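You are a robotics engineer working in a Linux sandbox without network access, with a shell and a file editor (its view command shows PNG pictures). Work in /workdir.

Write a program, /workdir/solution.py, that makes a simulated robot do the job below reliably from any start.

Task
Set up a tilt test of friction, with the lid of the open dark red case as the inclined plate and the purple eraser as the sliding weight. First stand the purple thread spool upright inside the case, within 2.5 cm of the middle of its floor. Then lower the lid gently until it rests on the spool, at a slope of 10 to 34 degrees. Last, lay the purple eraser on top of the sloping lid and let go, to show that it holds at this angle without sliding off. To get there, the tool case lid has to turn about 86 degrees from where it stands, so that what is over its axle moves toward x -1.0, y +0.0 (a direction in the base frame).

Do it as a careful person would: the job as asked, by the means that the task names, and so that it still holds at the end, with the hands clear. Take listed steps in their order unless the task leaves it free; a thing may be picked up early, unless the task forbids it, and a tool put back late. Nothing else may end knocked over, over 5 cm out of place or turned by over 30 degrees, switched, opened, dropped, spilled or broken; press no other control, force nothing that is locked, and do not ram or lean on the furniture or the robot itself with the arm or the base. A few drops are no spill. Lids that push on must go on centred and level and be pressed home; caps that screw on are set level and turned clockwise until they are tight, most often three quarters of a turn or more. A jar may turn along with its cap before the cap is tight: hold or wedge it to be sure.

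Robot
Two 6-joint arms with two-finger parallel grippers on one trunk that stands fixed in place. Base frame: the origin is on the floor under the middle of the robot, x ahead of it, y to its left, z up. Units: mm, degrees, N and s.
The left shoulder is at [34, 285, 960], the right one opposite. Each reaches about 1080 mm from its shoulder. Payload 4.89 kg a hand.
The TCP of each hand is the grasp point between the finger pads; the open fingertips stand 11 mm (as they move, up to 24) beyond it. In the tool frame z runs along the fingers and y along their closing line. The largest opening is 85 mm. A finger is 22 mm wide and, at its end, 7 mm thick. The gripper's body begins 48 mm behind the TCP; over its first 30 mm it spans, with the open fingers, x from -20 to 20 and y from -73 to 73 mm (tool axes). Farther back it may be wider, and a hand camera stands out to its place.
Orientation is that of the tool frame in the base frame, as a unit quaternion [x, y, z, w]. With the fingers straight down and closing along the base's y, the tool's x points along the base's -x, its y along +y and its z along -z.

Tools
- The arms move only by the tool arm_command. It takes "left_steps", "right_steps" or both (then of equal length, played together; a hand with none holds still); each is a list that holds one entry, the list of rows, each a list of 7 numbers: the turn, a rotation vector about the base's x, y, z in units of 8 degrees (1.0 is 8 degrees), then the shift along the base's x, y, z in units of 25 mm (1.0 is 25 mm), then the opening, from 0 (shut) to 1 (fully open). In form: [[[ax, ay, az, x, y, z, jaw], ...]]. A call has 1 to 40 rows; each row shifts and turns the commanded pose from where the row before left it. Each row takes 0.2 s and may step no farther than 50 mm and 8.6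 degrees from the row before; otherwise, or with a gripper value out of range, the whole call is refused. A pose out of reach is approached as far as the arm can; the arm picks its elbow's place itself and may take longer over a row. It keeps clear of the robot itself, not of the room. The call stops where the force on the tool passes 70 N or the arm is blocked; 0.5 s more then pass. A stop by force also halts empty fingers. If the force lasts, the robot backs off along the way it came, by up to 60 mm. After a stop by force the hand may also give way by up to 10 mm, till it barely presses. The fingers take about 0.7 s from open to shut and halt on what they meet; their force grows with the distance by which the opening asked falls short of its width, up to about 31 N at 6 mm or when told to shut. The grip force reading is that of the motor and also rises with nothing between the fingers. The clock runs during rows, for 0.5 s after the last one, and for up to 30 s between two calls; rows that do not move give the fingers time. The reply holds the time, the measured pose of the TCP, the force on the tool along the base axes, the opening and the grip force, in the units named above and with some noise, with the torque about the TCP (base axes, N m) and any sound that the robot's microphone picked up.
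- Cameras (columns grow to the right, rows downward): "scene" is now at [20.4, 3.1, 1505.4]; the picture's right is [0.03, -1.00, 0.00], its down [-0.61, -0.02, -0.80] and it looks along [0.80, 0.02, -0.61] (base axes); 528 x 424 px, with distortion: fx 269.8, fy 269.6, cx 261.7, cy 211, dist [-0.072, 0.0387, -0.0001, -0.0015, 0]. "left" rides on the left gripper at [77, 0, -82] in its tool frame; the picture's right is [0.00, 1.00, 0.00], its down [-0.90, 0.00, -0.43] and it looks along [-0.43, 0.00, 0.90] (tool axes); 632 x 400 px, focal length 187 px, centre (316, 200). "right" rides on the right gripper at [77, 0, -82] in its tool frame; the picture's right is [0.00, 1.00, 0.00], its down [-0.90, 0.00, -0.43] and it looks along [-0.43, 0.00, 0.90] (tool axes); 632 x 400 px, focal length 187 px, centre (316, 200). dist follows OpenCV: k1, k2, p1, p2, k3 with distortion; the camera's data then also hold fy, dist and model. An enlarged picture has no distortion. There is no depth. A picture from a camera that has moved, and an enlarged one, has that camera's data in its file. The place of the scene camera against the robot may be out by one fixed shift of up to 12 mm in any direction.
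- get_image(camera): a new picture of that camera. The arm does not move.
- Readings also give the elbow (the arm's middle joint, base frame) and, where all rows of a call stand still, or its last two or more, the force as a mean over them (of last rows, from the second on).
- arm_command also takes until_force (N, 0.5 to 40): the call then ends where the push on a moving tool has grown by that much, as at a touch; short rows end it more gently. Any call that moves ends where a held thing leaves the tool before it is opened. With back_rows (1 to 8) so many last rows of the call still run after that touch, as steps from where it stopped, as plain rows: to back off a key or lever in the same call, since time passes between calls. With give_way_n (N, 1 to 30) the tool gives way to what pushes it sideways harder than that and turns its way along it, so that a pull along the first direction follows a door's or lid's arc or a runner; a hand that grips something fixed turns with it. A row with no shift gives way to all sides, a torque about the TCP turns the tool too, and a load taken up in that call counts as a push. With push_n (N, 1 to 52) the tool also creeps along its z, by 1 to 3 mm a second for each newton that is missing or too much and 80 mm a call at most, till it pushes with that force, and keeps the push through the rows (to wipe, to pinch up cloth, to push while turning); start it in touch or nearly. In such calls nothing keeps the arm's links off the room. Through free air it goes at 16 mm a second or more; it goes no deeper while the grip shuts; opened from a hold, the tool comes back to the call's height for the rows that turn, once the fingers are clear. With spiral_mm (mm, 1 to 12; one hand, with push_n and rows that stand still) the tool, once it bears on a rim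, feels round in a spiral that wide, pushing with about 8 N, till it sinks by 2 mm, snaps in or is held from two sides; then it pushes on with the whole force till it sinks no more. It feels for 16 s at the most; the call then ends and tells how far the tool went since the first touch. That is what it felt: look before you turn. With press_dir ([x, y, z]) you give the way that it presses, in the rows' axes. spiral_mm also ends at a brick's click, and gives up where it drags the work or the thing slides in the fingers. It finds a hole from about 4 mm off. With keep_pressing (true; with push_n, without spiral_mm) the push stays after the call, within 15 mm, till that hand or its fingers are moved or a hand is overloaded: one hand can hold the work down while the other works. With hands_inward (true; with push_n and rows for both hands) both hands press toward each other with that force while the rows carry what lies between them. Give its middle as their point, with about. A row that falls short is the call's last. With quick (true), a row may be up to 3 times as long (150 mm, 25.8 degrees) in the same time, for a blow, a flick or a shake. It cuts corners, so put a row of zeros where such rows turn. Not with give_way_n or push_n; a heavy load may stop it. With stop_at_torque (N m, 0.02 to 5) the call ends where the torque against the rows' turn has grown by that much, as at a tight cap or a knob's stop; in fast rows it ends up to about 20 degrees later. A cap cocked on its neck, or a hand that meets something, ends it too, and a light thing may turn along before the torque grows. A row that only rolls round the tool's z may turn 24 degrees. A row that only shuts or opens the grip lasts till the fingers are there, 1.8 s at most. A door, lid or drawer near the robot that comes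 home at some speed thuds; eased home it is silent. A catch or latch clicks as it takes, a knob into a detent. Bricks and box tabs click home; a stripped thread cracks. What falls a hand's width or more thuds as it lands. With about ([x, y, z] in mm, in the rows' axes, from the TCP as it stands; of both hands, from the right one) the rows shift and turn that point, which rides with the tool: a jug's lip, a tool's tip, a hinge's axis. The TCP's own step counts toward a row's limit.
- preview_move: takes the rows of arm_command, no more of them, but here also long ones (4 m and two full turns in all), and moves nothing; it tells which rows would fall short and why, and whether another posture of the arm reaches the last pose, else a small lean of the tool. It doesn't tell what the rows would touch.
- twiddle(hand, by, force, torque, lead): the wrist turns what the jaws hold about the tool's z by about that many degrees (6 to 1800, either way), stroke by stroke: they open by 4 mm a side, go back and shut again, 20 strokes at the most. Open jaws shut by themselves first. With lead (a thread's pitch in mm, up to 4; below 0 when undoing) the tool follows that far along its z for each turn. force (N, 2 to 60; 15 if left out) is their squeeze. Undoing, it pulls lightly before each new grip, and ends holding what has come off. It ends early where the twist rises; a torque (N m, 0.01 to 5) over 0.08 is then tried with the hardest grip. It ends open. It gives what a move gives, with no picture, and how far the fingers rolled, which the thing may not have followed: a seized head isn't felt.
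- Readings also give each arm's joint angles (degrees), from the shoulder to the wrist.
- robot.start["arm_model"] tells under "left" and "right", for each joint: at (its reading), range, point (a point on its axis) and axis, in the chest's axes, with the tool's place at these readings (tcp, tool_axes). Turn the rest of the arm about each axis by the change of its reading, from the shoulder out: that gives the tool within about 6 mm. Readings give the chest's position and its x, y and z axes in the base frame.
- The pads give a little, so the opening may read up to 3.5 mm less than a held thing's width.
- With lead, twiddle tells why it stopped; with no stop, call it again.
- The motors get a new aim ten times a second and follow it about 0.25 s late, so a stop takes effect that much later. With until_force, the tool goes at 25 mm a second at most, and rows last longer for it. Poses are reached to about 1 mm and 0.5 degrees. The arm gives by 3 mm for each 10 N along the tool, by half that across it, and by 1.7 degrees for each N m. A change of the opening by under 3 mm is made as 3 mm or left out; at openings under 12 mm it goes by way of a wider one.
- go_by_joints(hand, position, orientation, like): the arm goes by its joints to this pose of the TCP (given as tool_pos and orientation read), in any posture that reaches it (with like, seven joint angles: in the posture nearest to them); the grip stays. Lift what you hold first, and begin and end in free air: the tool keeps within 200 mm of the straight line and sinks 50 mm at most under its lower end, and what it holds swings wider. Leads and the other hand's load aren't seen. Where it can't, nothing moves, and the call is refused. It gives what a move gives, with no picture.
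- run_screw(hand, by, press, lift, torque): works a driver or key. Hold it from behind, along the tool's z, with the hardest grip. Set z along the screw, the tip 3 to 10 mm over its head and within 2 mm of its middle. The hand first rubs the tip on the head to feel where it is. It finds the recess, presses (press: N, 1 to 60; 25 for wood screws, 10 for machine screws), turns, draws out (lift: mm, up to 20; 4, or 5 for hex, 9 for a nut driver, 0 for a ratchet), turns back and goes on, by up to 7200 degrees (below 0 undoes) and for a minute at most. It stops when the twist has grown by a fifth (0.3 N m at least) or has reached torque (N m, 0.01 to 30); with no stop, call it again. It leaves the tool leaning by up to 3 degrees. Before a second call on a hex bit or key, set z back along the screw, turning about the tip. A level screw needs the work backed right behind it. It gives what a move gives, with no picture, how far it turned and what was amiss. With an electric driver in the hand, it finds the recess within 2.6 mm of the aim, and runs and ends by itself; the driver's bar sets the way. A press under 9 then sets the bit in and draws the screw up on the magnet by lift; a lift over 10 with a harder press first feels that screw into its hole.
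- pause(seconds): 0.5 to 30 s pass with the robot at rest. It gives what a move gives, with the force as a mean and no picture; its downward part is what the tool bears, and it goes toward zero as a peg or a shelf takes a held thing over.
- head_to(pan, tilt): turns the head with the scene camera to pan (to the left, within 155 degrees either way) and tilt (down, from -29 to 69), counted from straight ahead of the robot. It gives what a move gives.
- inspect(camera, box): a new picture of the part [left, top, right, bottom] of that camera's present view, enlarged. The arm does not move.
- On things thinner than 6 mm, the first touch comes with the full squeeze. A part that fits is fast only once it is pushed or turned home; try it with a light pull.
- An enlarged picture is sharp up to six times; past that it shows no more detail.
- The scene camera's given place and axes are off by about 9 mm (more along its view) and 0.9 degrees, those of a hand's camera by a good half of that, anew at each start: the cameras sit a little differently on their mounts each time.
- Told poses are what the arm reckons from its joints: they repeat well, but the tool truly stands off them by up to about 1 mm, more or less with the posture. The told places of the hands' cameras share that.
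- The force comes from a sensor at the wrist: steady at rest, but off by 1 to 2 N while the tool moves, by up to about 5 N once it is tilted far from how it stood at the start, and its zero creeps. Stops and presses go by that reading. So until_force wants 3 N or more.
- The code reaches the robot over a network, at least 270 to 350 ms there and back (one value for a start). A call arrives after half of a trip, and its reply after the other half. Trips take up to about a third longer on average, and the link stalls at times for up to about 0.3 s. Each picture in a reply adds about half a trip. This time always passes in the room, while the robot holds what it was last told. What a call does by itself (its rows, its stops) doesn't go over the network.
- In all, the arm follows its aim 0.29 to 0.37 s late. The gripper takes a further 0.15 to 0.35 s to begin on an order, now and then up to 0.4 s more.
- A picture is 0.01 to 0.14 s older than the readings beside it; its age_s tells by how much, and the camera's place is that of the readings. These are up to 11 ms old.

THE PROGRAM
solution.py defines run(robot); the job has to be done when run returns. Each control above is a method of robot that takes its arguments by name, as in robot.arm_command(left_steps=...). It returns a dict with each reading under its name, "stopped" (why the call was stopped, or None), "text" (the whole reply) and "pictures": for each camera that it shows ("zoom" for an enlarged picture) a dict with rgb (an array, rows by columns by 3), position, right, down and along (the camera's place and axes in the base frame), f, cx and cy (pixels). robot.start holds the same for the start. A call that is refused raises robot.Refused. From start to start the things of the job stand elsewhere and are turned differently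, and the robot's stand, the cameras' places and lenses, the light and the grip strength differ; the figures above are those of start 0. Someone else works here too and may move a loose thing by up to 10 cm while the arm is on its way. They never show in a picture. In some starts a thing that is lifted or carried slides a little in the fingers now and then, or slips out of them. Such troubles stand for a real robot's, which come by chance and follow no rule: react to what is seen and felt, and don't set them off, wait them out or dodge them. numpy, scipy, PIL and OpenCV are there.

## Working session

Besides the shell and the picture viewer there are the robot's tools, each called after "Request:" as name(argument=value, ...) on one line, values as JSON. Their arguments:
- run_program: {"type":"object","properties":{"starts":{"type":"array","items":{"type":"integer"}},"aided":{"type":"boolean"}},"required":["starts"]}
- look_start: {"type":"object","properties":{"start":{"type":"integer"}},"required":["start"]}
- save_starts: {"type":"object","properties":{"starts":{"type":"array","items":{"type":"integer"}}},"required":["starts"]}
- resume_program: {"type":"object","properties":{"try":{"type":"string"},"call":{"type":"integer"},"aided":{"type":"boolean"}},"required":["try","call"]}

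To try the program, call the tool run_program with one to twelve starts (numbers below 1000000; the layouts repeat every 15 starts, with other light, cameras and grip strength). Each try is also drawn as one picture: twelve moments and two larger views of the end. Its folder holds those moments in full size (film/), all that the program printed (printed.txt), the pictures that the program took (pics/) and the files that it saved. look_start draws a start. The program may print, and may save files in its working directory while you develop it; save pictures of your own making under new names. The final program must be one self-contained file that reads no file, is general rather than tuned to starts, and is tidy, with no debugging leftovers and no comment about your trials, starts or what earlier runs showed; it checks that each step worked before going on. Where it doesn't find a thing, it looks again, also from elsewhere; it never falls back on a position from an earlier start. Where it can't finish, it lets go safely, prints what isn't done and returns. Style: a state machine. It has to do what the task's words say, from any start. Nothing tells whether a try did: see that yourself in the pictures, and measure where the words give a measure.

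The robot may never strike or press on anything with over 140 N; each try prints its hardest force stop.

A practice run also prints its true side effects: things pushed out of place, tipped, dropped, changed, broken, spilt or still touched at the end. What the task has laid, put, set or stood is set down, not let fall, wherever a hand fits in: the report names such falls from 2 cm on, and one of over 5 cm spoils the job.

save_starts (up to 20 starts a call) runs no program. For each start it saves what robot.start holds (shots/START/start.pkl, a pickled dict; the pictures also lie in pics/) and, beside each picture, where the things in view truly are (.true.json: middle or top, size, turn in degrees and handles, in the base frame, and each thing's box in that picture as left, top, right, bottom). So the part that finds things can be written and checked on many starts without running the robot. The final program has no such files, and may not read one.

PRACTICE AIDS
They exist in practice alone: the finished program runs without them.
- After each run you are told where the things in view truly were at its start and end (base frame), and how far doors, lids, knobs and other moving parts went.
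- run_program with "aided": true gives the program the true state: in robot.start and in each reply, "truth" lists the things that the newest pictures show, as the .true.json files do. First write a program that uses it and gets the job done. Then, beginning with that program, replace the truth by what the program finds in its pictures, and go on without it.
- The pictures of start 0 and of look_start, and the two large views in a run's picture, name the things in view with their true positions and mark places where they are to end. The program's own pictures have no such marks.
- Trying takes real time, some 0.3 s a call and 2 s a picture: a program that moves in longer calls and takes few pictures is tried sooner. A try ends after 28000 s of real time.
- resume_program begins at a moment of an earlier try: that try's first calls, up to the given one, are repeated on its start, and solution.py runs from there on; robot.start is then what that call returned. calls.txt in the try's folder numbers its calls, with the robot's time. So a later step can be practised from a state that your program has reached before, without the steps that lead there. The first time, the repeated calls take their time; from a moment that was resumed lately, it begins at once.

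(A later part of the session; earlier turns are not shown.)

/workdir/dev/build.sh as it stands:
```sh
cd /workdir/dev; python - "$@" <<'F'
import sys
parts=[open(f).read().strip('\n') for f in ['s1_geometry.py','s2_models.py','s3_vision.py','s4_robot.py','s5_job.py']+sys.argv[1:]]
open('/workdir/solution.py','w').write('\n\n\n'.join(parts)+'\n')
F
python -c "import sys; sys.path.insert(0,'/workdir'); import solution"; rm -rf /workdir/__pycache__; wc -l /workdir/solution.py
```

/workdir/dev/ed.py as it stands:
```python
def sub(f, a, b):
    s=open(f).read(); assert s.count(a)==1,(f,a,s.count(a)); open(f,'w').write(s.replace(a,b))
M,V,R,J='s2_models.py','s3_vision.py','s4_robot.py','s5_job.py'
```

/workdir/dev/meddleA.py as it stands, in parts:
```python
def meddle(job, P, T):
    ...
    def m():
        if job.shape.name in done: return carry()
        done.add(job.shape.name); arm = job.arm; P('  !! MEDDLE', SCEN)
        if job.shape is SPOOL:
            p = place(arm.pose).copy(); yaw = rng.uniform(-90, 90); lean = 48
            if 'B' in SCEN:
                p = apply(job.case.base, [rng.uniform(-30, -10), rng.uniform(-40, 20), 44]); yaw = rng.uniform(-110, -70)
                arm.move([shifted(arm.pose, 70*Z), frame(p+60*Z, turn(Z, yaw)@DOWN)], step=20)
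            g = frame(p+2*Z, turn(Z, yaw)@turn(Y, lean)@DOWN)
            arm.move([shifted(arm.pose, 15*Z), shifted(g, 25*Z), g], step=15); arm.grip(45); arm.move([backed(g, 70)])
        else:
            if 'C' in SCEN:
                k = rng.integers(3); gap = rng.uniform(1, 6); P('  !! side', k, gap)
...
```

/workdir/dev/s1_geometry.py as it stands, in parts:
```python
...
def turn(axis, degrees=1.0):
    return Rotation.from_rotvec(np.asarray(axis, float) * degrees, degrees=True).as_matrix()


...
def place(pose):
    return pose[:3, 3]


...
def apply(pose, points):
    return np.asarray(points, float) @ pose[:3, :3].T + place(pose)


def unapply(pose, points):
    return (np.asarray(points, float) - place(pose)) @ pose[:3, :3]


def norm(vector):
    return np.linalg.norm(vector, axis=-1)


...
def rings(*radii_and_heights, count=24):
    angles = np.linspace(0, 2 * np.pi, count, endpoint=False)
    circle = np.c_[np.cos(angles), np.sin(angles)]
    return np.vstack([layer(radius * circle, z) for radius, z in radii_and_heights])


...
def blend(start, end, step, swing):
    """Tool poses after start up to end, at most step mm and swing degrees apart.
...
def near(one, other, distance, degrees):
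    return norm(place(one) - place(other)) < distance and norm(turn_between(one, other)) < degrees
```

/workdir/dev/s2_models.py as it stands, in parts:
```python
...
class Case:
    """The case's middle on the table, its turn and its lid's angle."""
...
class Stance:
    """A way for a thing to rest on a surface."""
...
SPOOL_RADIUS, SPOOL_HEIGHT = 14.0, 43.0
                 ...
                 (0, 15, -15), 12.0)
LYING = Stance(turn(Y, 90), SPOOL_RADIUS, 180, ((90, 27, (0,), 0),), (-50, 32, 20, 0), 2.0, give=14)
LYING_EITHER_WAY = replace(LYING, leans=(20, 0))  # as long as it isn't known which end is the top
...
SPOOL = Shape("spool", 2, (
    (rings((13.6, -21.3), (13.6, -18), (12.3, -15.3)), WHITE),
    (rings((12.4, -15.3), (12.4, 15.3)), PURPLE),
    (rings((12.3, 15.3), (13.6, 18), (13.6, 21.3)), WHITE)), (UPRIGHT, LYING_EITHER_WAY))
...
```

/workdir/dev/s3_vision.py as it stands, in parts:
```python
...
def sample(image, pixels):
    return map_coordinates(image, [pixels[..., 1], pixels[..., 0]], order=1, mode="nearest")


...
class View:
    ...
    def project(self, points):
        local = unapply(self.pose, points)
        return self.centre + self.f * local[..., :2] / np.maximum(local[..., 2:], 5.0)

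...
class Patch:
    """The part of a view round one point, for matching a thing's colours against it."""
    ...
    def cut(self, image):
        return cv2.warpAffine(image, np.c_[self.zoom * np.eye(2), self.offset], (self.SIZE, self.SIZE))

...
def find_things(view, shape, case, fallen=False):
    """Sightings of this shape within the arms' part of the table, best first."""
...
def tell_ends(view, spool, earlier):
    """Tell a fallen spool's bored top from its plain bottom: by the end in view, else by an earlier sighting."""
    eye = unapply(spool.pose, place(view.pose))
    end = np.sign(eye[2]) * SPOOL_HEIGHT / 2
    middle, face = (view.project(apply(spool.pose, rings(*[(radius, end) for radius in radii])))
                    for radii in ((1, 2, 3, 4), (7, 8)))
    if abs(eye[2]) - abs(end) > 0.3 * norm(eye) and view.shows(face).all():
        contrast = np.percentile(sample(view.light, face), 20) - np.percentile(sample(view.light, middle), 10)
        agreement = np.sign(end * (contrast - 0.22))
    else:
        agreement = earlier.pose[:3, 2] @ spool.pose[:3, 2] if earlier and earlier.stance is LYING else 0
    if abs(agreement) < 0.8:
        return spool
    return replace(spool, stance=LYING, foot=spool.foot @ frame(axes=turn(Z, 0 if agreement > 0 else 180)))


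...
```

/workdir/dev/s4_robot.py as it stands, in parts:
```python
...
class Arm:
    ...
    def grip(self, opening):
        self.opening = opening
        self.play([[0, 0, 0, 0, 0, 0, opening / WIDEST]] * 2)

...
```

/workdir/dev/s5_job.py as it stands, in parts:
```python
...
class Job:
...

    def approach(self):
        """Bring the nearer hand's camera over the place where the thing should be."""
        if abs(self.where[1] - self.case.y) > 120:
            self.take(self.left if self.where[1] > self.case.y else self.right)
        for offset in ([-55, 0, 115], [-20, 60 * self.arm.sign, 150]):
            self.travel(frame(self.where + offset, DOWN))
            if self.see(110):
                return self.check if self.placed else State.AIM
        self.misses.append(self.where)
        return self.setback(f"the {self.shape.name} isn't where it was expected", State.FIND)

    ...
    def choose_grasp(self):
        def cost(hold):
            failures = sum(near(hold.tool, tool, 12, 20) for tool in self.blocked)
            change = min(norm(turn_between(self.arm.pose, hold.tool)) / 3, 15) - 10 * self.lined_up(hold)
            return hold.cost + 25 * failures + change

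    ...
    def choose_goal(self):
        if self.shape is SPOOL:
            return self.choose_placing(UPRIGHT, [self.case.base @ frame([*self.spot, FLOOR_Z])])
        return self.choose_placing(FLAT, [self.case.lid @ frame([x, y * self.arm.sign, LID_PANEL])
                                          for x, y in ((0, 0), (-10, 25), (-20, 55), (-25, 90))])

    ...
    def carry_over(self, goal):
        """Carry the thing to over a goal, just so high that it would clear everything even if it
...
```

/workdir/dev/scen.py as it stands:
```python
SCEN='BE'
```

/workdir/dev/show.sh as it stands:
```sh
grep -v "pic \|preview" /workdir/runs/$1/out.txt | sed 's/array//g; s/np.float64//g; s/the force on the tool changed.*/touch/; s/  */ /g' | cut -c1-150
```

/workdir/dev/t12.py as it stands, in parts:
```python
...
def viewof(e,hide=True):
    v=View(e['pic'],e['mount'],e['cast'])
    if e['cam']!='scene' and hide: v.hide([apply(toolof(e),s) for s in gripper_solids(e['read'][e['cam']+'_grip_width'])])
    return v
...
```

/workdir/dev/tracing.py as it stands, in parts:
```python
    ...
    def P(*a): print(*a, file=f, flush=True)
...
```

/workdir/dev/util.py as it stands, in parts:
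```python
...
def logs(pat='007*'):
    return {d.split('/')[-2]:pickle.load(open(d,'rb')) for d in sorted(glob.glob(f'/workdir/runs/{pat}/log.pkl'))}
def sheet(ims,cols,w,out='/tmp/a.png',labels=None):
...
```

Request:
run_program(starts=[30,32,34], aided=true)

```text
start 30: the program ran to its end; ended at 330 s after 167 calls; force stops 0; side effects: none; picture: runs/015_start30/film.png
truly, at the start (base frame, mm): thread spool middle [650.0, -307.0, 781.0], turned -127.0 degrees; tool case top [828.0, -51.0, 763.0], turned -90.0 degrees; tool case lid middle [954.0, -51.0, 864.0], turned to 108.0 degrees (shut 0.0, open 108.0); eraser middle [642.0, 216.0, 766.0], turned 123.0 degrees; pen middle [785.0, -132.0, 768.0], turned -92.0 degrees
truly, at the end (base frame, mm): thread spool middle [838.0, -64.0, 784.0], turned -150.0 degrees; tool case top [828.0, -50.0, 763.0], turned -90.0 degrees; tool case lid middle [831.0, -51.0, 811.0], turned to 11.9 degrees (shut 0.0, open 108.0); eraser middle [835.0, -50.0, 819.0], turned 0.0 degrees
truly, parts that move: tool case lid turns from 0 (shut) to 108 (open) degrees: 108 at the start, 11.9 to 108 on the way, 11.9 at the end; album cover turns from 0 (shut) to 255 (open) degrees: 24.8 at the start, 24.8 to 24.8 on the way, 24.8 at the end; striped album page turns from 0 (shut) to 255 (open) degrees: 9.2 at the start, 9.2 to 9.2 on the way, 9.2 at the end; flowered album page turns from 0 (shut) to 255 (open) degrees: 9.6 at the start, 9.6 to 9.6 on the way, 9.6 at the end; dotted album page turns from 0 (shut) to 255 (open) degrees: 2.8 at the start, 2.8 to 2.8 on the way, 2.8 at the end; desk lamp head turns from 0 (shut) to 50 (open) degrees: 0 at the start, 0 to 0 on the way, 0 at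 the end; glue gun trigger turns from 0 (shut) to 20 (open) degrees: -0 at the start, -0 to -0 on the way, -0 at the end
Done: the eraser holds on the lid at 12 degrees.

start 32: the program ran to its end; ended at 446 s after 231 calls; force stops 0; side effects: thread spool tipped; picture: runs/015_start32/film.png
truly, at the start (base frame, mm): thread spool middle [646.0, -266.0, 781.0], turned 34.0 degrees; tool case top [778.0, -1.0, 763.0], turned -90.0 degrees; tool case lid middle [904.0, -1.0, 864.0], turned to 108.0 degrees (shut 0.0, open 108.0); eraser middle [731.0, 287.0, 766.0], turned -11.0 degrees
truly, at the end (base frame, mm): thread spool middle [766.0, -24.0, 777.0], turned -8.0 degrees; tool case top [779.0, 4.0, 763.0], turned -90.0 degrees; tool case lid middle [905.0, 3.0, 864.0], turned to 108.0 degrees (shut 0.0, open 108.0); eraser middle [731.0, 287.0, 766.0], turned -11.0 degrees
truly, parts that move: tool case lid turns from 0 (shut) to 108 (open) degrees: 108 at the start, 108 to 108 on the way, 108 at the end; glue gun switch turns from -12 (shut) to 12 (open) degrees: -12 at the start, -12 to -12 on the way, -12 at the end; glue gun trigger turns from 0 (shut) to 20 (open) degrees: -0 at the start, -0 to -0 on the way, -0 at the end; album cover turns from 0 (shut) to 255 (open) degrees: 24.8 at the start, 24.8 to 24.8 on the way, 24.8 at the end; striped album page turns from 0 (shut) to 255 (open) degrees: 9.2 at the start, 9.2 to 9.2 on the way, 9.2 at the end; flowered album page turns from 0 (shut) to 255 (open) degrees: 9.6 at the start, 9.6 to 9.6 on the way, 9.6 at the end; dotted album page turns from 0 (shut) to 255 (open) degrees: 2.8 at the start, 2.8 to 2.8 on the way, 2.8 at the end
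Not done: stand the spool in the case; lower the lid onto the spool; lay the eraser on the lid.

start 34: the program ran to its end; ended at 347 s after 180 calls; force stops 0; side effects: none; picture: runs/015_start34/film.png
truly, at the start (base frame, mm): thread spool middle [622.0, -254.0, 781.0], turned -179.0 degrees; tool case top [728.0, -1.0, 763.0], turned -90.0 degrees; tool case lid middle [854.0, -1.0, 864.0], turned to 108.0 degrees (shut 0.0, open 108.0); eraser middle [545.0, 201.0, 766.0], turned 176.0 degrees; large tulle bow middle [894.0, -425.0, 956.0], its own corners [[885.0, -483.0, 947.0], [893.0, -413.0, 978.0], [890.0, -396.0, 924.0], [900.0, -372.0, 932.0]], 33% lying open; small tulle bow middle [883.0, -515.0, 969.0], its own corners [[877.0, -491.0, 995.0], [878.0, -511.0, 999.0], [874.0, -536.0, 995.0], [879.0, -480.0, 987.0]], 23% lying open; bone folder middle [758.0, 76.0, 766.0], turned -92.0 degrees; tool case middle [730.0, 0.0, 773.0], turned -90.0 degrees; eraser middle [723.0, -107.0, 769.0], turned -85.0 degrees; album cover middle [879.0, -470.0, 860.0], turned to 24.8 degrees (shut 0.0, open 255.0); pen middle [685.0, -82.0, 768.0], turned -92.0 degrees; pen middle [768.0, -82.0, 768.0], turned 88.0 degrees
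truly, at the end (base frame, mm): thread spool middle [737.0, -15.0, 784.0], turned 163.0 degrees; tool case top [728.0, -1.0, 763.0], turned -90.0 degrees; tool case lid middle [730.0, -1.0, 811.0], turned to 11.7 degrees (shut 0.0, open 108.0); eraser middle [733.0, -2.0, 819.0], turned 0.0 degrees; large tulle bow middle [894.0, -425.0, 956.0], its own corners [[885.0, -483.0, 947.0], [893.0, -413.0, 978.0], [890.0, -396.0, 924.0], [900.0, -372.0, 932.0]], 33% lying open; small tulle bow middle [883.0, -515.0, 969.0], its own corners [[877.0, -491.0, 995.0], [878.0, -511.0, 999.0], [874.0, -536.0, 995.0], [879.0, -480.0, 987.0]], 23% lying open; album cover middle [879.0, -470.0, 860.0], turned to 24.8 degrees (shut 0.0, open 255.0); striped album page middle [910.0, -471.0, 847.0], turned to 9.2 degrees (shut 0.0, open 255.0); flowered album page middle [915.0, -475.0, 850.0], turned to 9.6 degrees (shut 0.0, open 255.0); window frame middle [804.0, 305.0, 761.0], turned -93.0 degrees; powdered tag middle [788.0, 465.0, 761.0], turned -4.0 degrees; dotted album page middle [933.0, -477.0, 850.0], turned to 2.8 degrees (shut 0.0, open 255.0); eraser middle [723.0, -107.0, 769.0], turned -85.0 degrees; mini album middle [931.0, -478.0, 866.0], turned -90.0 degrees
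truly, parts that move: tool case lid turns from 0 (shut) to 108 (open) degrees: 108 at the start, 11.7 to 108 on the way, 11.7 at the end; album cover turns from 0 (shut) to 255 (open) degrees: 24.8 at the start, 24.8 to 24.8 on the way, 24.8 at the end; striped album page turns from 0 (shut) to 255 (open) degrees: 9.2 at the start, 9.2 to 9.2 on the way, 9.2 at the end; flowered album page turns from 0 (shut) to 255 (open) degrees: 9.6 at the start, 9.6 to 9.6 on the way, 9.6 at the end; dotted album page turns from 0 (shut) to 255 (open) degrees: 2.8 at the start, 2.8 to 2.8 on the way, 2.8 at the end; glue gun switch turns from -12 (shut) to 12 (open) degrees: -12 at the start, -12 to -12 on the way, -12 at the end; large tulle bow knot turns from 0 (shut) to 188 (open) degrees: 0 at the start, 0 to 0 on the way, 0 at the end; desk lamp head turns from 0 (shut) to 50 (open) degrees: 0 at the start, 0 to 0 on the way, 0 at the end
Done: the eraser holds on the lid at 12 degrees.
```

```bash
cd /workdir; grep -c 'PUT_BACK' runs/015_*/out.txt; grep '!!' runs/015_*/out.txt | uniq -c | cut -c1-120; bash dev/show.sh 015_start32 > /tmp/o; n=$(grep -n 'MEDDLE' /tmp/o | head -1| cut -d: -f1); sed -n "$((n+4)),+52p" /tmp/o; cd dev; python -c "
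from util import *
L=logs('015_start32')['015_start32']
n=[i for i,e in enumerate(L) if e['tag'] in('aim','grasp')][2:14]
sheet([(255*(L[k]['pic']['rgb']/255.)**.6).astype('uint8') for k in n],4,380,labels=n)"
```

```text
runs/015_start30/out.txt:2
runs/015_start32/out.txt:0
runs/015_start34/out.txt:2
      1 runs/015_start30/out.txt:  !! MEDDLE BE
      1 runs/015_start30/out.txt:  !! the spool slipped out of the fingers
      1 runs/015_start30/out.txt:  !! MEDDLE BE
      1 runs/015_start30/out.txt:  !! the eraser slipped out of the fingers
      1 runs/015_start32/out.txt:  !! MEDDLE BE
      1 runs/015_start32/out.txt:  !! the spool slipped out of the fingers
     22 runs/015_start32/out.txt:  !! the spool wasn't caught
      1 runs/015_start32/out.txt:  !! AIM has been tried too often
      1 runs/015_start34/out.txt:  !! MEDDLE BE
      1 runs/015_start34/out.txt:  !! the spool slipped out of the fingers
      1 runs/015_start34/out.txt:  !! MEDDLE BE
      1 runs/015_start34/out.txt:  !! the eraser slipped out of the fingers
 right 2 t 48.9 [755.5, -71.2, 852.8] F [-1.4, 3.1, -3.4] w 44.8 
 !! the spool slipped out of the fingers
APPROACH
 right 23 t 54.3 [703.5, -61.3, 958.7] F [0.7, -0.6, 0.0] w 84.7 
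 find_things ([(([766.8, -29.6, 777.2]), 'floor', 1, 85, 0.85)], ([765.0, -29.0, 777.0], -7.0, 90, None))
 tell_ends (False, ([0.1, 1. , 0. ]))
AIM
 right 18 t 59.7 [764.8, -55.2, 848.0] F [-0.4, 0.9, -1.2] w 46.7 
 find_things ([(([765.9, -28.6, 777.2]), 'floor', 1, 82, 0.83)], ([765.0, -29.0, 777.0], -7.0, 90, None))
 tell_ends (True, ([-0.1, -1. , 0. ]))
AIM
 right 6 t 62.9 [761.1, -68.4, 842.0] F [-0.9, 1.3, -2.3] w 46.7 
 find_things ([(([766.1, -27.7, 777.2]), 'floor', 1, 82, 0.81)], ([765.0, -29.0, 777.0], -7.0, 90, None))
 tell_ends (True, ([-0.1, -1. , 0. ]))
GRASP
 right 13 t 67.4 [764.4, -39.9, 797.4] F [-1.1, 1.8, -1.6] w 46.7 stopped in row 13 (right hand): touch
 right 1 t 68.4 [763.2, -41.7, 799.2] F [-1.5, 2.0, -2.2] w 46.7 
 right 4 t 70.1 [761.0, -67.7, 842.7] F [-1.6, 1.7, -2.3] w 46.7 
 !! the spool wasn't caught
APPROACH
 right 19 t 74.8 [711.3, -28.1, 892.4] F [0.2, 0.0, 0.2] w 84.7 
 find_things ([(([766.7, -29.6, 777.2]), 'floor', 1, 84, 0.88)], ([765.0, -29.0, 777.0], -7.0, 90, None))
 tell_ends (True, ([-0.1, -1. , 0. ]))
AIM
 right 23 t 81.1 [759.5, -90.0, 828.1] F [-2.1, 2.8, -2.7] w 46.7 
 find_things ([(([766.7, -30.6, 777.2]), 'floor', 1, 83, 0.85)], ([765.0, -29.0, 777.0], -7.0, 90, None))
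 tell_ends (True, ([-0.1, -1. , 0. ]))
GRASP
 right 13 t 85.3 [763.9, -52.6, 795.6] F [-1.8, 3.7, -2.5] w 46.7 stopped in row 13 (right hand): touch
 right 1 t 86.4 [762.8, -54.7, 797.6] F [-1.9, 3.4, -3.2] w 46.7 
 right 4 t 88.1 [759.4, -90.2, 827.4] F [-1.8, 3.5, -2.8] w 46.7 
 !! the spool wasn't caught
APPROACH
 right 23 t 93.6 [711.7, -30.3, 891.6] F [0.2, -0.2, -0.2] w 84.7 
 find_things ([(([766.2, -29.6, 777.2]), 'floor', 1, 84, 0.87)], ([765.0, -29.0, 777.0], -7.0, 90, None))
 tell_ends (True, ([-0.1, -1. , 0. ]))
AIM
 right 23 t 99.9 [759.8, -88.1, 827.3] F [-2.0, 3.0, -3.4] w 46.7 
 find_things ([(([766.7, -30.7, 777.2]), 'floor', 1, 83, 0.81)], ([765.0, -29.0, 777.0], -7.0, 90, None))
 tell_ends (True, ([-0.1, -1. , 0. ]))
GRASP
 right 12 t 104.0 [763.5, -52.3, 795.4] F [-2.3, 3.8, -1.8] w 46.7 stopped in row 12 (right hand): touch
 right 1 t 105.1 [763.5, -54.5, 797.6] F [-1.6, 3.1, -3.4] w 46.7 
 right 4 t 106.8 [758.7, -90.3, 826.7] F [-1.6, 3.7, -3.7] w 46.7 
 !! the spool wasn't caught
APPROACH
 right 23 t 112.2 [711.1, -29.8, 893.0] F [0.3, -0.5, -0.2] w 84.7 
 find_things ([(([766.7, -29.6, 777.2]), 'floor', 1, 84, 0.87)], ([765.0, -29.0, 777.0], -7.0, 90, None))
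 tell_ends (True, ([-0.1, -1. , 0. ]))
AIM
 right 19 t 117.8 [761.9, -70.3, 841.9] F [-1.1, 2.3, -2.2] w 46.7 
 find_things ([(([766. , -27.9, 777.2]), 'floor', 1, 82, 0.8)], ([765.0, -29.0, 777.0], -7.0, 90, None))
 tell_ends (True, ([-0.1, -1. , 0. ]))
```

View /tmp/a.png

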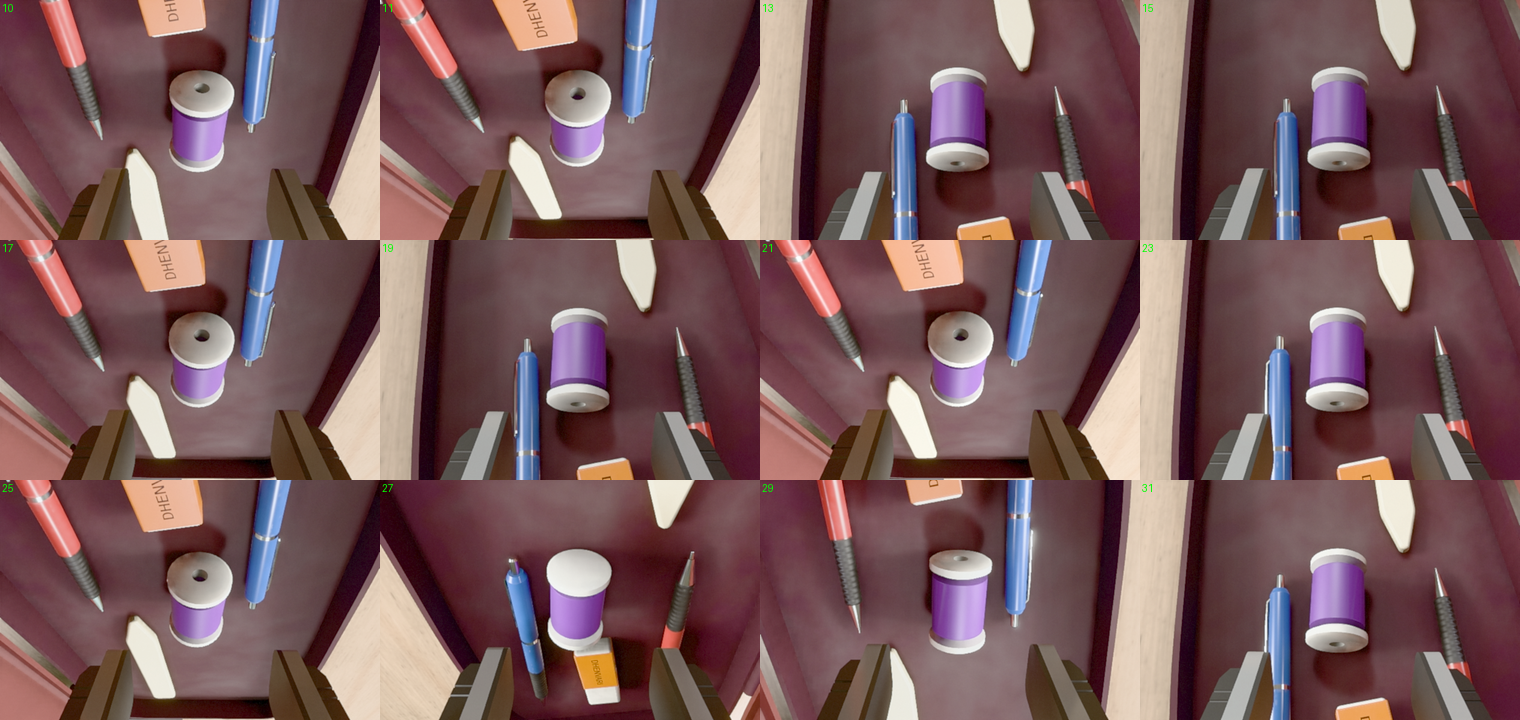

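```bash
cd /workdir/dev; python - <<'F'
from ed import *
sub(M,'''LYING = Stance(turn(Y, 90), SPOOL_RADIUS, 180, ((90, 27, (0,), 0),), (-50, 32, 20, 0), 2.0, give=14)''',
'''LYING = Stance(turn(Y, 90), SPOOL_RADIUS, 180, ((90, 27, (0,), 0), (0, SPOOL_HEIGHT, (0,), 35)),
               (-50, 32, 20, 0), 2.0, give=14)''')
sub(J,'''            failures = sum(near(hold.tool, tool, 12, 20) for tool in self.blocked)
''','''            failures = sum(near(hold.tool, tool, 12, 20) + 3 * (abs(hold.tool[:3, 1] @ tool[:3, 1]) > 0.9)
                           for tool in self.blocked if norm(place(tool) - place(hold.tool)) < 25)
''')
F
cat > t13.py <<'F'
from t12 import *
def hole_contrast(view, pose):
    end = np.sign(unapply(pose, place(view.pose))[2]) * SPOOL_HEIGHT / 2
    inner, outer = (rings(*[(radius, end) for radius in radii]) for radii in ((1, 2, 3, 4), (7, 8)))
    light = [sample(view.light, view.project(apply(pose, points))) for points in (inner, outer)]
    return float(np.percentile(light[1],20) - np.percentile(light[0], 10)), apply(pose,[0,0,end])
LL=logs('01[1245]*'); A=[]
for n,L in LL.items():
    for e in L:
        if e['cam']=='scene' or e.get('steps',0)>0 or e['tag'] not in('approach','aim','grasp') or not 45<e['truth']['thread spool']['tilt']<135: continue
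        if len([a for a in A if a[3]==n])>14: break
        v=viewof(e); F=find_things(v,SPOOL,Case(*e['case']))
        if not F: continue
        eye=unapply(F[0].pose,place(v.pose)); fl=(abs(eye[2])-21.5)/norm(eye)
        if fl>.28:
            c,p=hole_contrast(v,F[0].pose); P=Patch(v,p); A.append((round(c,2),round(float(fl),2),P.cut(v.rgb)[80:160,80:160].astype('uint8'),n))
A.sort(key=lambda a:a[0]); sheet([a[2] for a in A],14,100,labels=['%.2f %.2f'%a[:2] for a in A])
F
python t13.py
```

```text
(no output)
```

View /tmp/a.png

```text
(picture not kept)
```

```bash
cd /workdir/dev; python - <<'F'
from ed import *
sub(V,'> 0.3 * norm(eye)','> 0.4 * norm(eye)')
sub(V,'(contrast - 0.22)','(contrast - 0.25)')
sub('meddleA.py',"""        if job.shape is SPOOL:
""","""        if 'F' in SCEN and not (job.shape is SPOOL and abs(job.home[0,3]-646) < 4 and abs(job.home[1,3]+266) < 4):
            g = job.choose_goal(); a = arm.pose; d = norm(place(g)-place(a)); back = rng.uniform(20, 200); P('  !! back', back)
            q = blend(g, a, 5, 180); job.carry_over(q[min(int(back/5), len(q)-1)]); arm.grip(45)
        elif job.shape is SPOOL:
""")
F
echo "SCEN='BF'" > scen.py; bash build.sh tracing.py meddleA.py scen.py
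```

```text
1276 /workdir/solution.py
```

Request:
run_program(starts=[32,40,41,42,43,44], aided=true)

```text
start 32: the program ran to its end; ended at 229 s after 129 calls; force stops 0; side effects: none; picture: runs/016_start32/film.png
truly, at the start (base frame, mm): thread spool middle [646.0, -266.0, 781.0], turned 34.0 degrees; tool case top [778.0, -1.0, 763.0], turned -90.0 degrees; tool case lid middle [904.0, -1.0, 864.0], turned to 108.0 degrees (shut 0.0, open 108.0); eraser middle [731.0, 287.0, 766.0], turned -11.0 degrees
truly, at the end (base frame, mm): thread spool middle [785.0, -15.0, 784.0], turned 65.0 degrees; tool case top [777.0, -1.0, 763.0], turned -91.0 degrees; tool case lid middle [779.0, -1.0, 810.0], turned to 11.6 degrees (shut 0.0, open 108.0); eraser middle [782.0, 0.0, 818.0], turned -1.0 degrees
truly, parts that move: tool case lid turns from 0 (shut) to 108 (open) degrees: 108 at the start, 11.5 to 108 on the way, 11.6 at the end; glue gun switch turns from -12 (shut) to 12 (open) degrees: -12 at the start, -12 to -12 on the way, -12 at the end; glue gun trigger turns from 0 (shut) to 20 (open) degrees: -0 at the start, -0 to -0 on the way, -0 at the end; album cover turns from 0 (shut) to 255 (open) degrees: 24.8 at the start, 24.8 to 24.8 on the way, 24.8 at the end; striped album page turns from 0 (shut) to 255 (open) degrees: 9.2 at the start, 9.2 to 9.2 on the way, 9.2 at the end; flowered album page turns from 0 (shut) to 255 (open) degrees: 9.6 at the start, 9.6 to 9.6 on the way, 9.6 at the end; dotted album page turns from 0 (shut) to 255 (open) degrees: 2.8 at the start, 2.8 to 2.8 on the way, 2.8 at the end; desk lamp head turns from 0 (shut) to 50 (open) degrees: 0 at the start, 0 to 0 on the way,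 0 at the end
Done: the eraser holds on the lid at 12 degrees.

start 40: the program ran to its end; ended at 255 s after 157 calls; force stops 0; side effects: thread spool tipped; thread spool was dropped, not set down; thread spool was let fall 5 cm into its place; picture: runs/016_start40/film.png
truly, at the start (base frame, mm): thread spool middle [689.0, -265.0, 781.0], turned 82.0 degrees; tool case top [828.0, -1.0, 763.0], turned -90.0 degrees; tool case lid middle [954.0, -1.0, 864.0], turned to 108.0 degrees (shut 0.0, open 108.0); eraser middle [681.0, 162.0, 766.0], turned -127.0 degrees
truly, at the end (base frame, mm): thread spool middle [759.0, -128.0, 785.0], turned 105.0 degrees; tool case top [828.0, -1.0, 763.0], turned -90.0 degrees; tool case lid middle [954.0, -1.0, 864.0], turned to 108.0 degrees (shut 0.0, open 108.0); eraser middle [681.0, 162.0, 766.0], turned -127.0 degrees
truly, parts that move: tool case lid turns from 0 (shut) to 108 (open) degrees: 108 at the start, 108 to 108 on the way, 108 at the end; glue gun switch turns from -12 (shut) to 12 (open) degrees: -12 at the start, -12 to -12 on the way, -12 at the end; glue gun trigger turns from 0 (shut) to 20 (open) degrees: -0 at the start, -0 to -0 on the way, -0 at the end; album cover turns from 0 (shut) to 255 (open) degrees: 24.8 at the start, 24.8 to 24.8 on the way, 24.8 at the end; striped album page turns from 0 (shut) to 255 (open) degrees: 9.2 at the start, 9.2 to 9.2 on the way, 9.2 at the end; dotted album page turns from 0 (shut) to 255 (open) degrees: 2.8 at the start, 2.8 to 2.8 on the way, 2.8 at the end; large tulle bow knot turns from 0 (shut) to 188 (open) degrees: 0 at the start, 0 to 0 on the way, 0 at the end; small tulle bow knot turns from 0 (shut)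 to 188 (open) degrees: 0 at the start, 0 to 0 on the way, 0 at the end
Not done: stand the spool in the case; lower the lid onto the spool; lay the eraser on the lid.

start 41: the program ran to its end; ended at 217 s after 165 calls; force stops 0; side effects: thread spool tipped; thread spool was dropped, not set down; thread spool was let fall 6 cm into its place; picture: runs/016_start41/film.png
truly, at the start (base frame, mm): thread spool middle [567.0, -258.0, 781.0], turned 85.0 degrees; tool case top [728.0, -1.0, 763.0], turned -90.0 degrees; tool case lid middle [854.0, -1.0, 864.0], turned to 108.0 degrees (shut 0.0, open 108.0); eraser middle [630.0, 212.0, 766.0], turned -173.0 degrees; pen middle [685.0, -82.0, 768.0], turned -92.0 degrees; eraser middle [723.0, -107.0, 769.0], turned -85.0 degrees
truly, at the end (base frame, mm): thread spool middle [682.0, -163.0, 777.0], turned -81.0 degrees; tool case top [728.0, -1.0, 763.0], turned -90.0 degrees; tool case lid middle [854.0, -1.0, 864.0], turned to 108.0 degrees (shut 0.0, open 108.0); eraser middle [630.0, 212.0, 766.0], turned -173.0 degrees; large tulle bow middle [894.0, -425.0, 956.0], its own corners [[885.0, -483.0, 947.0], [893.0, -413.0, 978.0], [890.0, -396.0, 924.0], [900.0, -372.0, 932.0]], 33% lying open; small tulle bow middle [883.0, -515.0, 969.0], its own corners [[877.0, -491.0, 995.0], [878.0, -511.0, 999.0], [874.0, -536.0, 995.0], [879.0, -480.0, 987.0]], 23% lying open
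truly, parts that move: tool case lid turns from 0 (shut) to 108 (open) degrees: 108 at the start, 108 to 108 on the way, 108 at the end; glue gun switch turns from -12 (shut) to 12 (open) degrees: -12 at the start, -12 to -12 on the way, -12 at the end; album cover turns from 0 (shut) to 255 (open) degrees: 24.8 at the start, 24.8 to 24.8 on the way, 24.8 at the end; striped album page turns from 0 (shut) to 255 (open) degrees: 9.2 at the start, 9.2 to 9.2 on the way, 9.2 at the end; flowered album page turns from 0 (shut) to 255 (open) degrees: 9.6 at the start, 9.6 to 9.6 on the way, 9.6 at the end; large tulle bow knot turns from 0 (shut) to 188 (open) degrees: 0 at the start, 0 to 0 on the way, 0 at the end; dotted album page turns from 0 (shut) to 255 (open) degrees: 2.8 at the start, 2.8 to 2.8 on the way, 2.8 at the end
Not done: stand the spool in the case; lower the lid onto the spool; lay the eraser on the lid.

start 42: the program ran to its end; ended at 176 s after 102 calls; force stops 0; side effects: thread spool was let fall 5 cm into its place; picture: runs/016_start42/film.png
truly, at the start (base frame, mm): thread spool middle [771.0, -288.0, 781.0], turned 58.0 degrees; tool case top [778.0, -1.0, 763.0], turned -90.0 degrees; tool case lid middle [904.0, -1.0, 864.0], turned to 108.0 degrees (shut 0.0, open 108.0); eraser middle [617.0, 186.0, 766.0], turned 2.0 degrees; large tulle bow middle [944.0, -425.0, 956.0], its own corners [[935.0, -483.0, 947.0], [943.0, -413.0, 978.0], [940.0, -396.0, 924.0], [950.0, -372.0, 932.0]], 33% lying open; small tulle bow middle [933.0, -515.0, 969.0], its own corners [[927.0, -491.0, 995.0], [928.0, -511.0, 999.0], [924.0, -536.0, 995.0], [929.0, -480.0, 987.0]], 23% lying open; eraser middle [773.0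, -107.0, 769.0], turned -85.0 degrees
truly, at the end (base frame, mm): thread spool middle [787.0, -15.0, 784.0], turned 66.0 degrees; tool case lid middle [780.0, -1.0, 810.0], turned to 11.6 degrees (shut 0.0, open 108.0); eraser middle [786.0, 1.0, 818.0], turned 1.0 degrees; large tulle bow middle [944.0, -425.0, 956.0], its own corners [[935.0, -483.0, 947.0], [943.0, -413.0, 978.0], [940.0, -396.0, 924.0], [950.0, -372.0, 932.0]], 33% lying open; small tulle bow middle [933.0, -515.0, 969.0], its own corners [[927.0, -491.0, 995.0], [928.0, -511.0, 999.0], [924.0, -536.0, 995.0], [929.0, -480.0, 987.0]], 23% lying open; album cover middle [929.0, -470.0, 860.0], turned to 24.8 degrees (shut 0.0, open 255.0)
truly, parts that move: tool case lid turns from 0 (shut) to 108 (open) degrees: 108 at the start, 11.6 to 108 on the way, 11.6 at the end; album cover turns from 0 (shut) to 255 (open) degrees: 24.8 at the start, 24.8 to 24.8 on the way, 24.8 at the end; glue gun trigger turns from 0 (shut) to 20 (open) degrees: -0 at the start, -0 to -0 on the way, -0 at the end; striped album page turns from 0 (shut) to 255 (open) degrees: 9.2 at the start, 9.2 to 9.2 on the way, 9.2 at the end; large tulle bow knot turns from 0 (shut) to 188 (open) degrees: 0 at the start, 0 to 0 on the way, 0 at the end; small tulle bow knot turns from 0 (shut) to 188 (open) degrees: 0 at the start, 0 to 0 on the way, 0 at the end; flowered album page turns from 0 (shut) to 255 (open) degrees: 9.6 at the start, 9.6 to 9.6 on the way, 9.6 at the end; dotted album page turns from 0 (shut) to 255 (open) degrees: 2.8 at the start, 2.8 to 2.8 on the way, 2.8 at the end
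Done: the eraser holds on the lid at 12 degrees.

start 43: the program ran to its end; ended at 227 s after 129 calls; force stops 0; side effects: thread spool tipped; picture: runs/016_start43/film.png
truly, at the start (base frame, mm): thread spool middle [657.0, -356.0, 781.0], turned 18.0 degrees; tool case top [728.0, -51.0, 763.0], turned -90.0 degrees; tool case lid middle [854.0, -51.0, 864.0], turned to 108.0 degrees (shut 0.0, open 108.0); eraser middle [707.0, 256.0, 766.0], turned 28.0 degrees; large tulle bow middle [894.0, -475.0, 956.0], its own corners [[885.0, -533.0, 947.0], [893.0, -463.0, 978.0], [890.0, -446.0, 924.0], [900.0, -422.0, 932.0]], 33% lying open; pen middle [685.0, -132.0, 768.0], turned -92.0 degrees; eraser middle [723.0, -157.0, 769.0], turned -85.0 degrees; bone folder middle [758.0, 26.0, 766.0], turned -92.0 degrees; tool case middle [730.0, -50.0, 773.0], turned -90.0 degrees; pen middle [768.0, -132.0, 768.0], turned 88.0 degrees; small tulle bow middle [883.0, -565.0, 969.0], its own corners [[877.0, -541.0, 995.0], [878.0, -561.0, 999.0], [874.0, -586.0, 995.0], [879.0, -530.0, 987.0]], 23% lying open
truly, at the end (base frame, mm): thread spool middle [713.0, -394.0, 774.0], turned -14.0 degrees; tool case top [728.0, -51.0, 763.0], turned -90.0 degrees; tool case lid middle [854.0, -51.0, 864.0], turned to 108.0 degrees (shut 0.0, open 108.0); eraser middle [707.0, 256.0, 766.0], turned 28.0 degrees; large tulle bow middle [894.0, -475.0, 956.0], its own corners [[885.0, -533.0, 947.0], [893.0, -463.0, 978.0], [890.0, -446.0, 924.0], [900.0, -422.0, 932.0]], 33% lying open; small tulle bow middle [883.0, -565.0, 969.0], its own corners [[877.0, -541.0, 995.0], [878.0, -561.0, 999.0], [874.0, -586.0, 995.0], [879.0, -530.0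, 987.0]], 23% lying open; powdered tag middle [788.0, 415.0, 761.0], turned -4.0 degrees; eraser middle [723.0, -157.0, 769.0], turned -85.0 degrees; glue gun switch middle [805.0, 580.0, 857.0], turned to -12.0 degrees (shut -12.0, open 12.0); pen middle [685.0, -132.0, 768.0], turned -92.0 degrees; window frame middle [804.0, 255.0, 761.0], turned -93.0 degrees; album cover middle [879.0, -520.0, 860.0], turned to 24.8 degrees (shut 0.0, open 255.0)
truly, parts that move: tool case lid turns from 0 (shut) to 108 (open) degrees: 108 at the start, 108 to 108 on the way, 108 at the end; glue gun switch turns from -12 (shut) to 12 (open) degrees: -12 at the start, -12 to -12 on the way, -12 at the end; album cover turns from 0 (shut) to 255 (open) degrees: 24.8 at the start, 24.8 to 24.8 on the way, 24.8 at the end; striped album page turns from 0 (shut) to 255 (open) degrees: 9.2 at the start, 9.2 to 9.2 on the way, 9.2 at the end; flowered album page turns from 0 (shut) to 255 (open) degrees: 9.6 at the start, 9.6 to 9.6 on the way, 9.6 at the end; dotted album page turns from 0 (shut) to 255 (open) degrees: 2.8 at the start, 2.8 to 2.8 on the way, 2.8 at the end; large tulle bow knot turns from 0 (shut) to 188 (open) degrees: 0 at the start, 0 to 0 on the way, 0 at the end
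Not done: stand the spool in the case; lower the lid onto the spool; lay the eraser on the lid.

start 44: the program ran to its end; ended at 288 s after 161 calls; force stops 0; side effects: none; picture: runs/016_start44/film.png
truly, at the start (base frame, mm): thread spool middle [666.0, -354.0, 781.0], turned -159.0 degrees; tool case top [728.0, -1.0, 763.0], turned -90.0 degrees; tool case lid middle [854.0, -1.0, 864.0], turned to 108.0 degrees (shut 0.0, open 108.0); eraser middle [559.0, 247.0, 766.0], turned -121.0 degrees; large tulle bow middle [894.0, -425.0, 956.0], its own corners [[885.0, -483.0, 947.0], [893.0, -413.0, 978.0], [890.0, -396.0, 924.0], [900.0, -372.0, 932.0]], 33% lying open; small tulle bow middle [883.0, -515.0, 969.0], its own corners [[877.0, -491.0, 995.0], [878.0, -511.0, 999.0], [874.0, -536.0, 995.0], [879.0, -480.0, 987.0]], 23% lying open
truly, at the end (base frame, mm): thread spool middle [738.0, -15.0, 784.0], turned -26.0 degrees; tool case top [728.0, -1.0, 763.0], turned -90.0 degrees; tool case lid middle [730.0, -1.0, 811.0], turned to 11.8 degrees (shut 0.0, open 108.0); eraser middle [733.0, 0.0, 819.0], turned 180.0 degrees; large tulle bow middle [894.0, -425.0, 956.0], its own corners [[885.0, -483.0, 947.0], [893.0, -413.0, 978.0], [890.0, -396.0, 924.0], [900.0, -372.0, 932.0]], 33% lying open; small tulle bow middle [883.0, -515.0, 969.0], its own corners [[877.0, -491.0, 995.0], [878.0, -511.0, 999.0], [874.0, -536.0, 995.0], [879.0, -480.0, 987.0]], 23% lying open
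truly, parts that move: tool case lid turns from 0 (shut) to 108 (open) degrees: 108 at the start, 11.7 to 108 on the way, 11.8 at the end; glue gun switch turns from -12 (shut) to 12 (open) degrees: -12 at the start, -12 to -12 on the way, -12 at the end; glue gun trigger turns from 0 (shut) to 20 (open) degrees: -0 at the start, -0 to -0 on the way, -0 at the end; album cover turns from 0 (shut) to 255 (open) degrees: 24.8 at the start, 24.8 to 24.8 on the way, 24.8 at the end; striped album page turns from 0 (shut) to 255 (open) degrees: 9.2 at the start, 9.2 to 9.2 on the way, 9.2 at the end; flowered album page turns from 0 (shut) to 255 (open) degrees: 9.6 at the start, 9.6 to 9.6 on the way, 9.6 at the end; large tulle bow knot turns from 0 (shut) to 188 (open) degrees: 0 at the start, 0 to 0 on the way, 0 at the end; dotted album page turns from 0 (shut) to 255 (open) degrees: 2.8 at the start, 2.8 to 2.8 on the way, 2.8 at the end
Done: the eraser holds on the lid at 12 degrees.
```

```bash
cd /workdir; grep '!!' runs/016_*/out.txt | uniq -c | cut -c1-110 | grep -v MEDDLE | sed 's/runs.016_//; s/out.txt//; s/  */ /g' | head -50; cd dev; python -c "
from util import *
LL=logs('016_start4[013]'); I=[];N=[]
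for s,L in LL.items():
  n=[i for i,e in enumerate(L) if e['cam']!='scene' and i>8]
  n=n[:6]+n[-8::4]
  I+=[(255*(L[k]['pic']['rgb']/255.)**.6).astype('uint8') for k in n]; N+=[s[-2:]+' %d '%k+L[k]['tag'] for k in n]
sheet(I,4,380,labels=N)"
```

```text
 1 start32/: !! the spool slipped out of the fingers
 1 start32/: !! back 37.04876585084446
 1 start32/: !! the eraser slipped out of the fingers
 1 start40/: !! back 106.99947849811349
 1 start40/: !! the spool slipped out of the fingers
 9 start40/: !! there is no way to take the spool
 1 start40/: !! AIM has been tried too often
 1 start41/: !! back 142.03201643830806
 1 start41/: !! the spool slipped out of the fingers
 1 start41/: !! APPROACH has been tried too often
 1 start42/: !! back 21.33136170851411
 1 start42/: !! the spool slipped out of the fingers
 1 start42/: !! back 93.23277340949697
 1 start42/: !! the eraser slipped out of the fingers
 1 start43/: !! back 140.86249501246647
 2 start43/: !! the spool slipped out of the fingers
 1 start43/: !! AIM has been tried too often
 1 start44/: !! back 188.96157211401732
 1 start44/: !! the spool slipped out of the fingers
 1 start44/: !! the spool wasn't caught
 1 start44/: !! back 40.20622900769045
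 1 start44/: !! the eraser slipped out of the fingers
```

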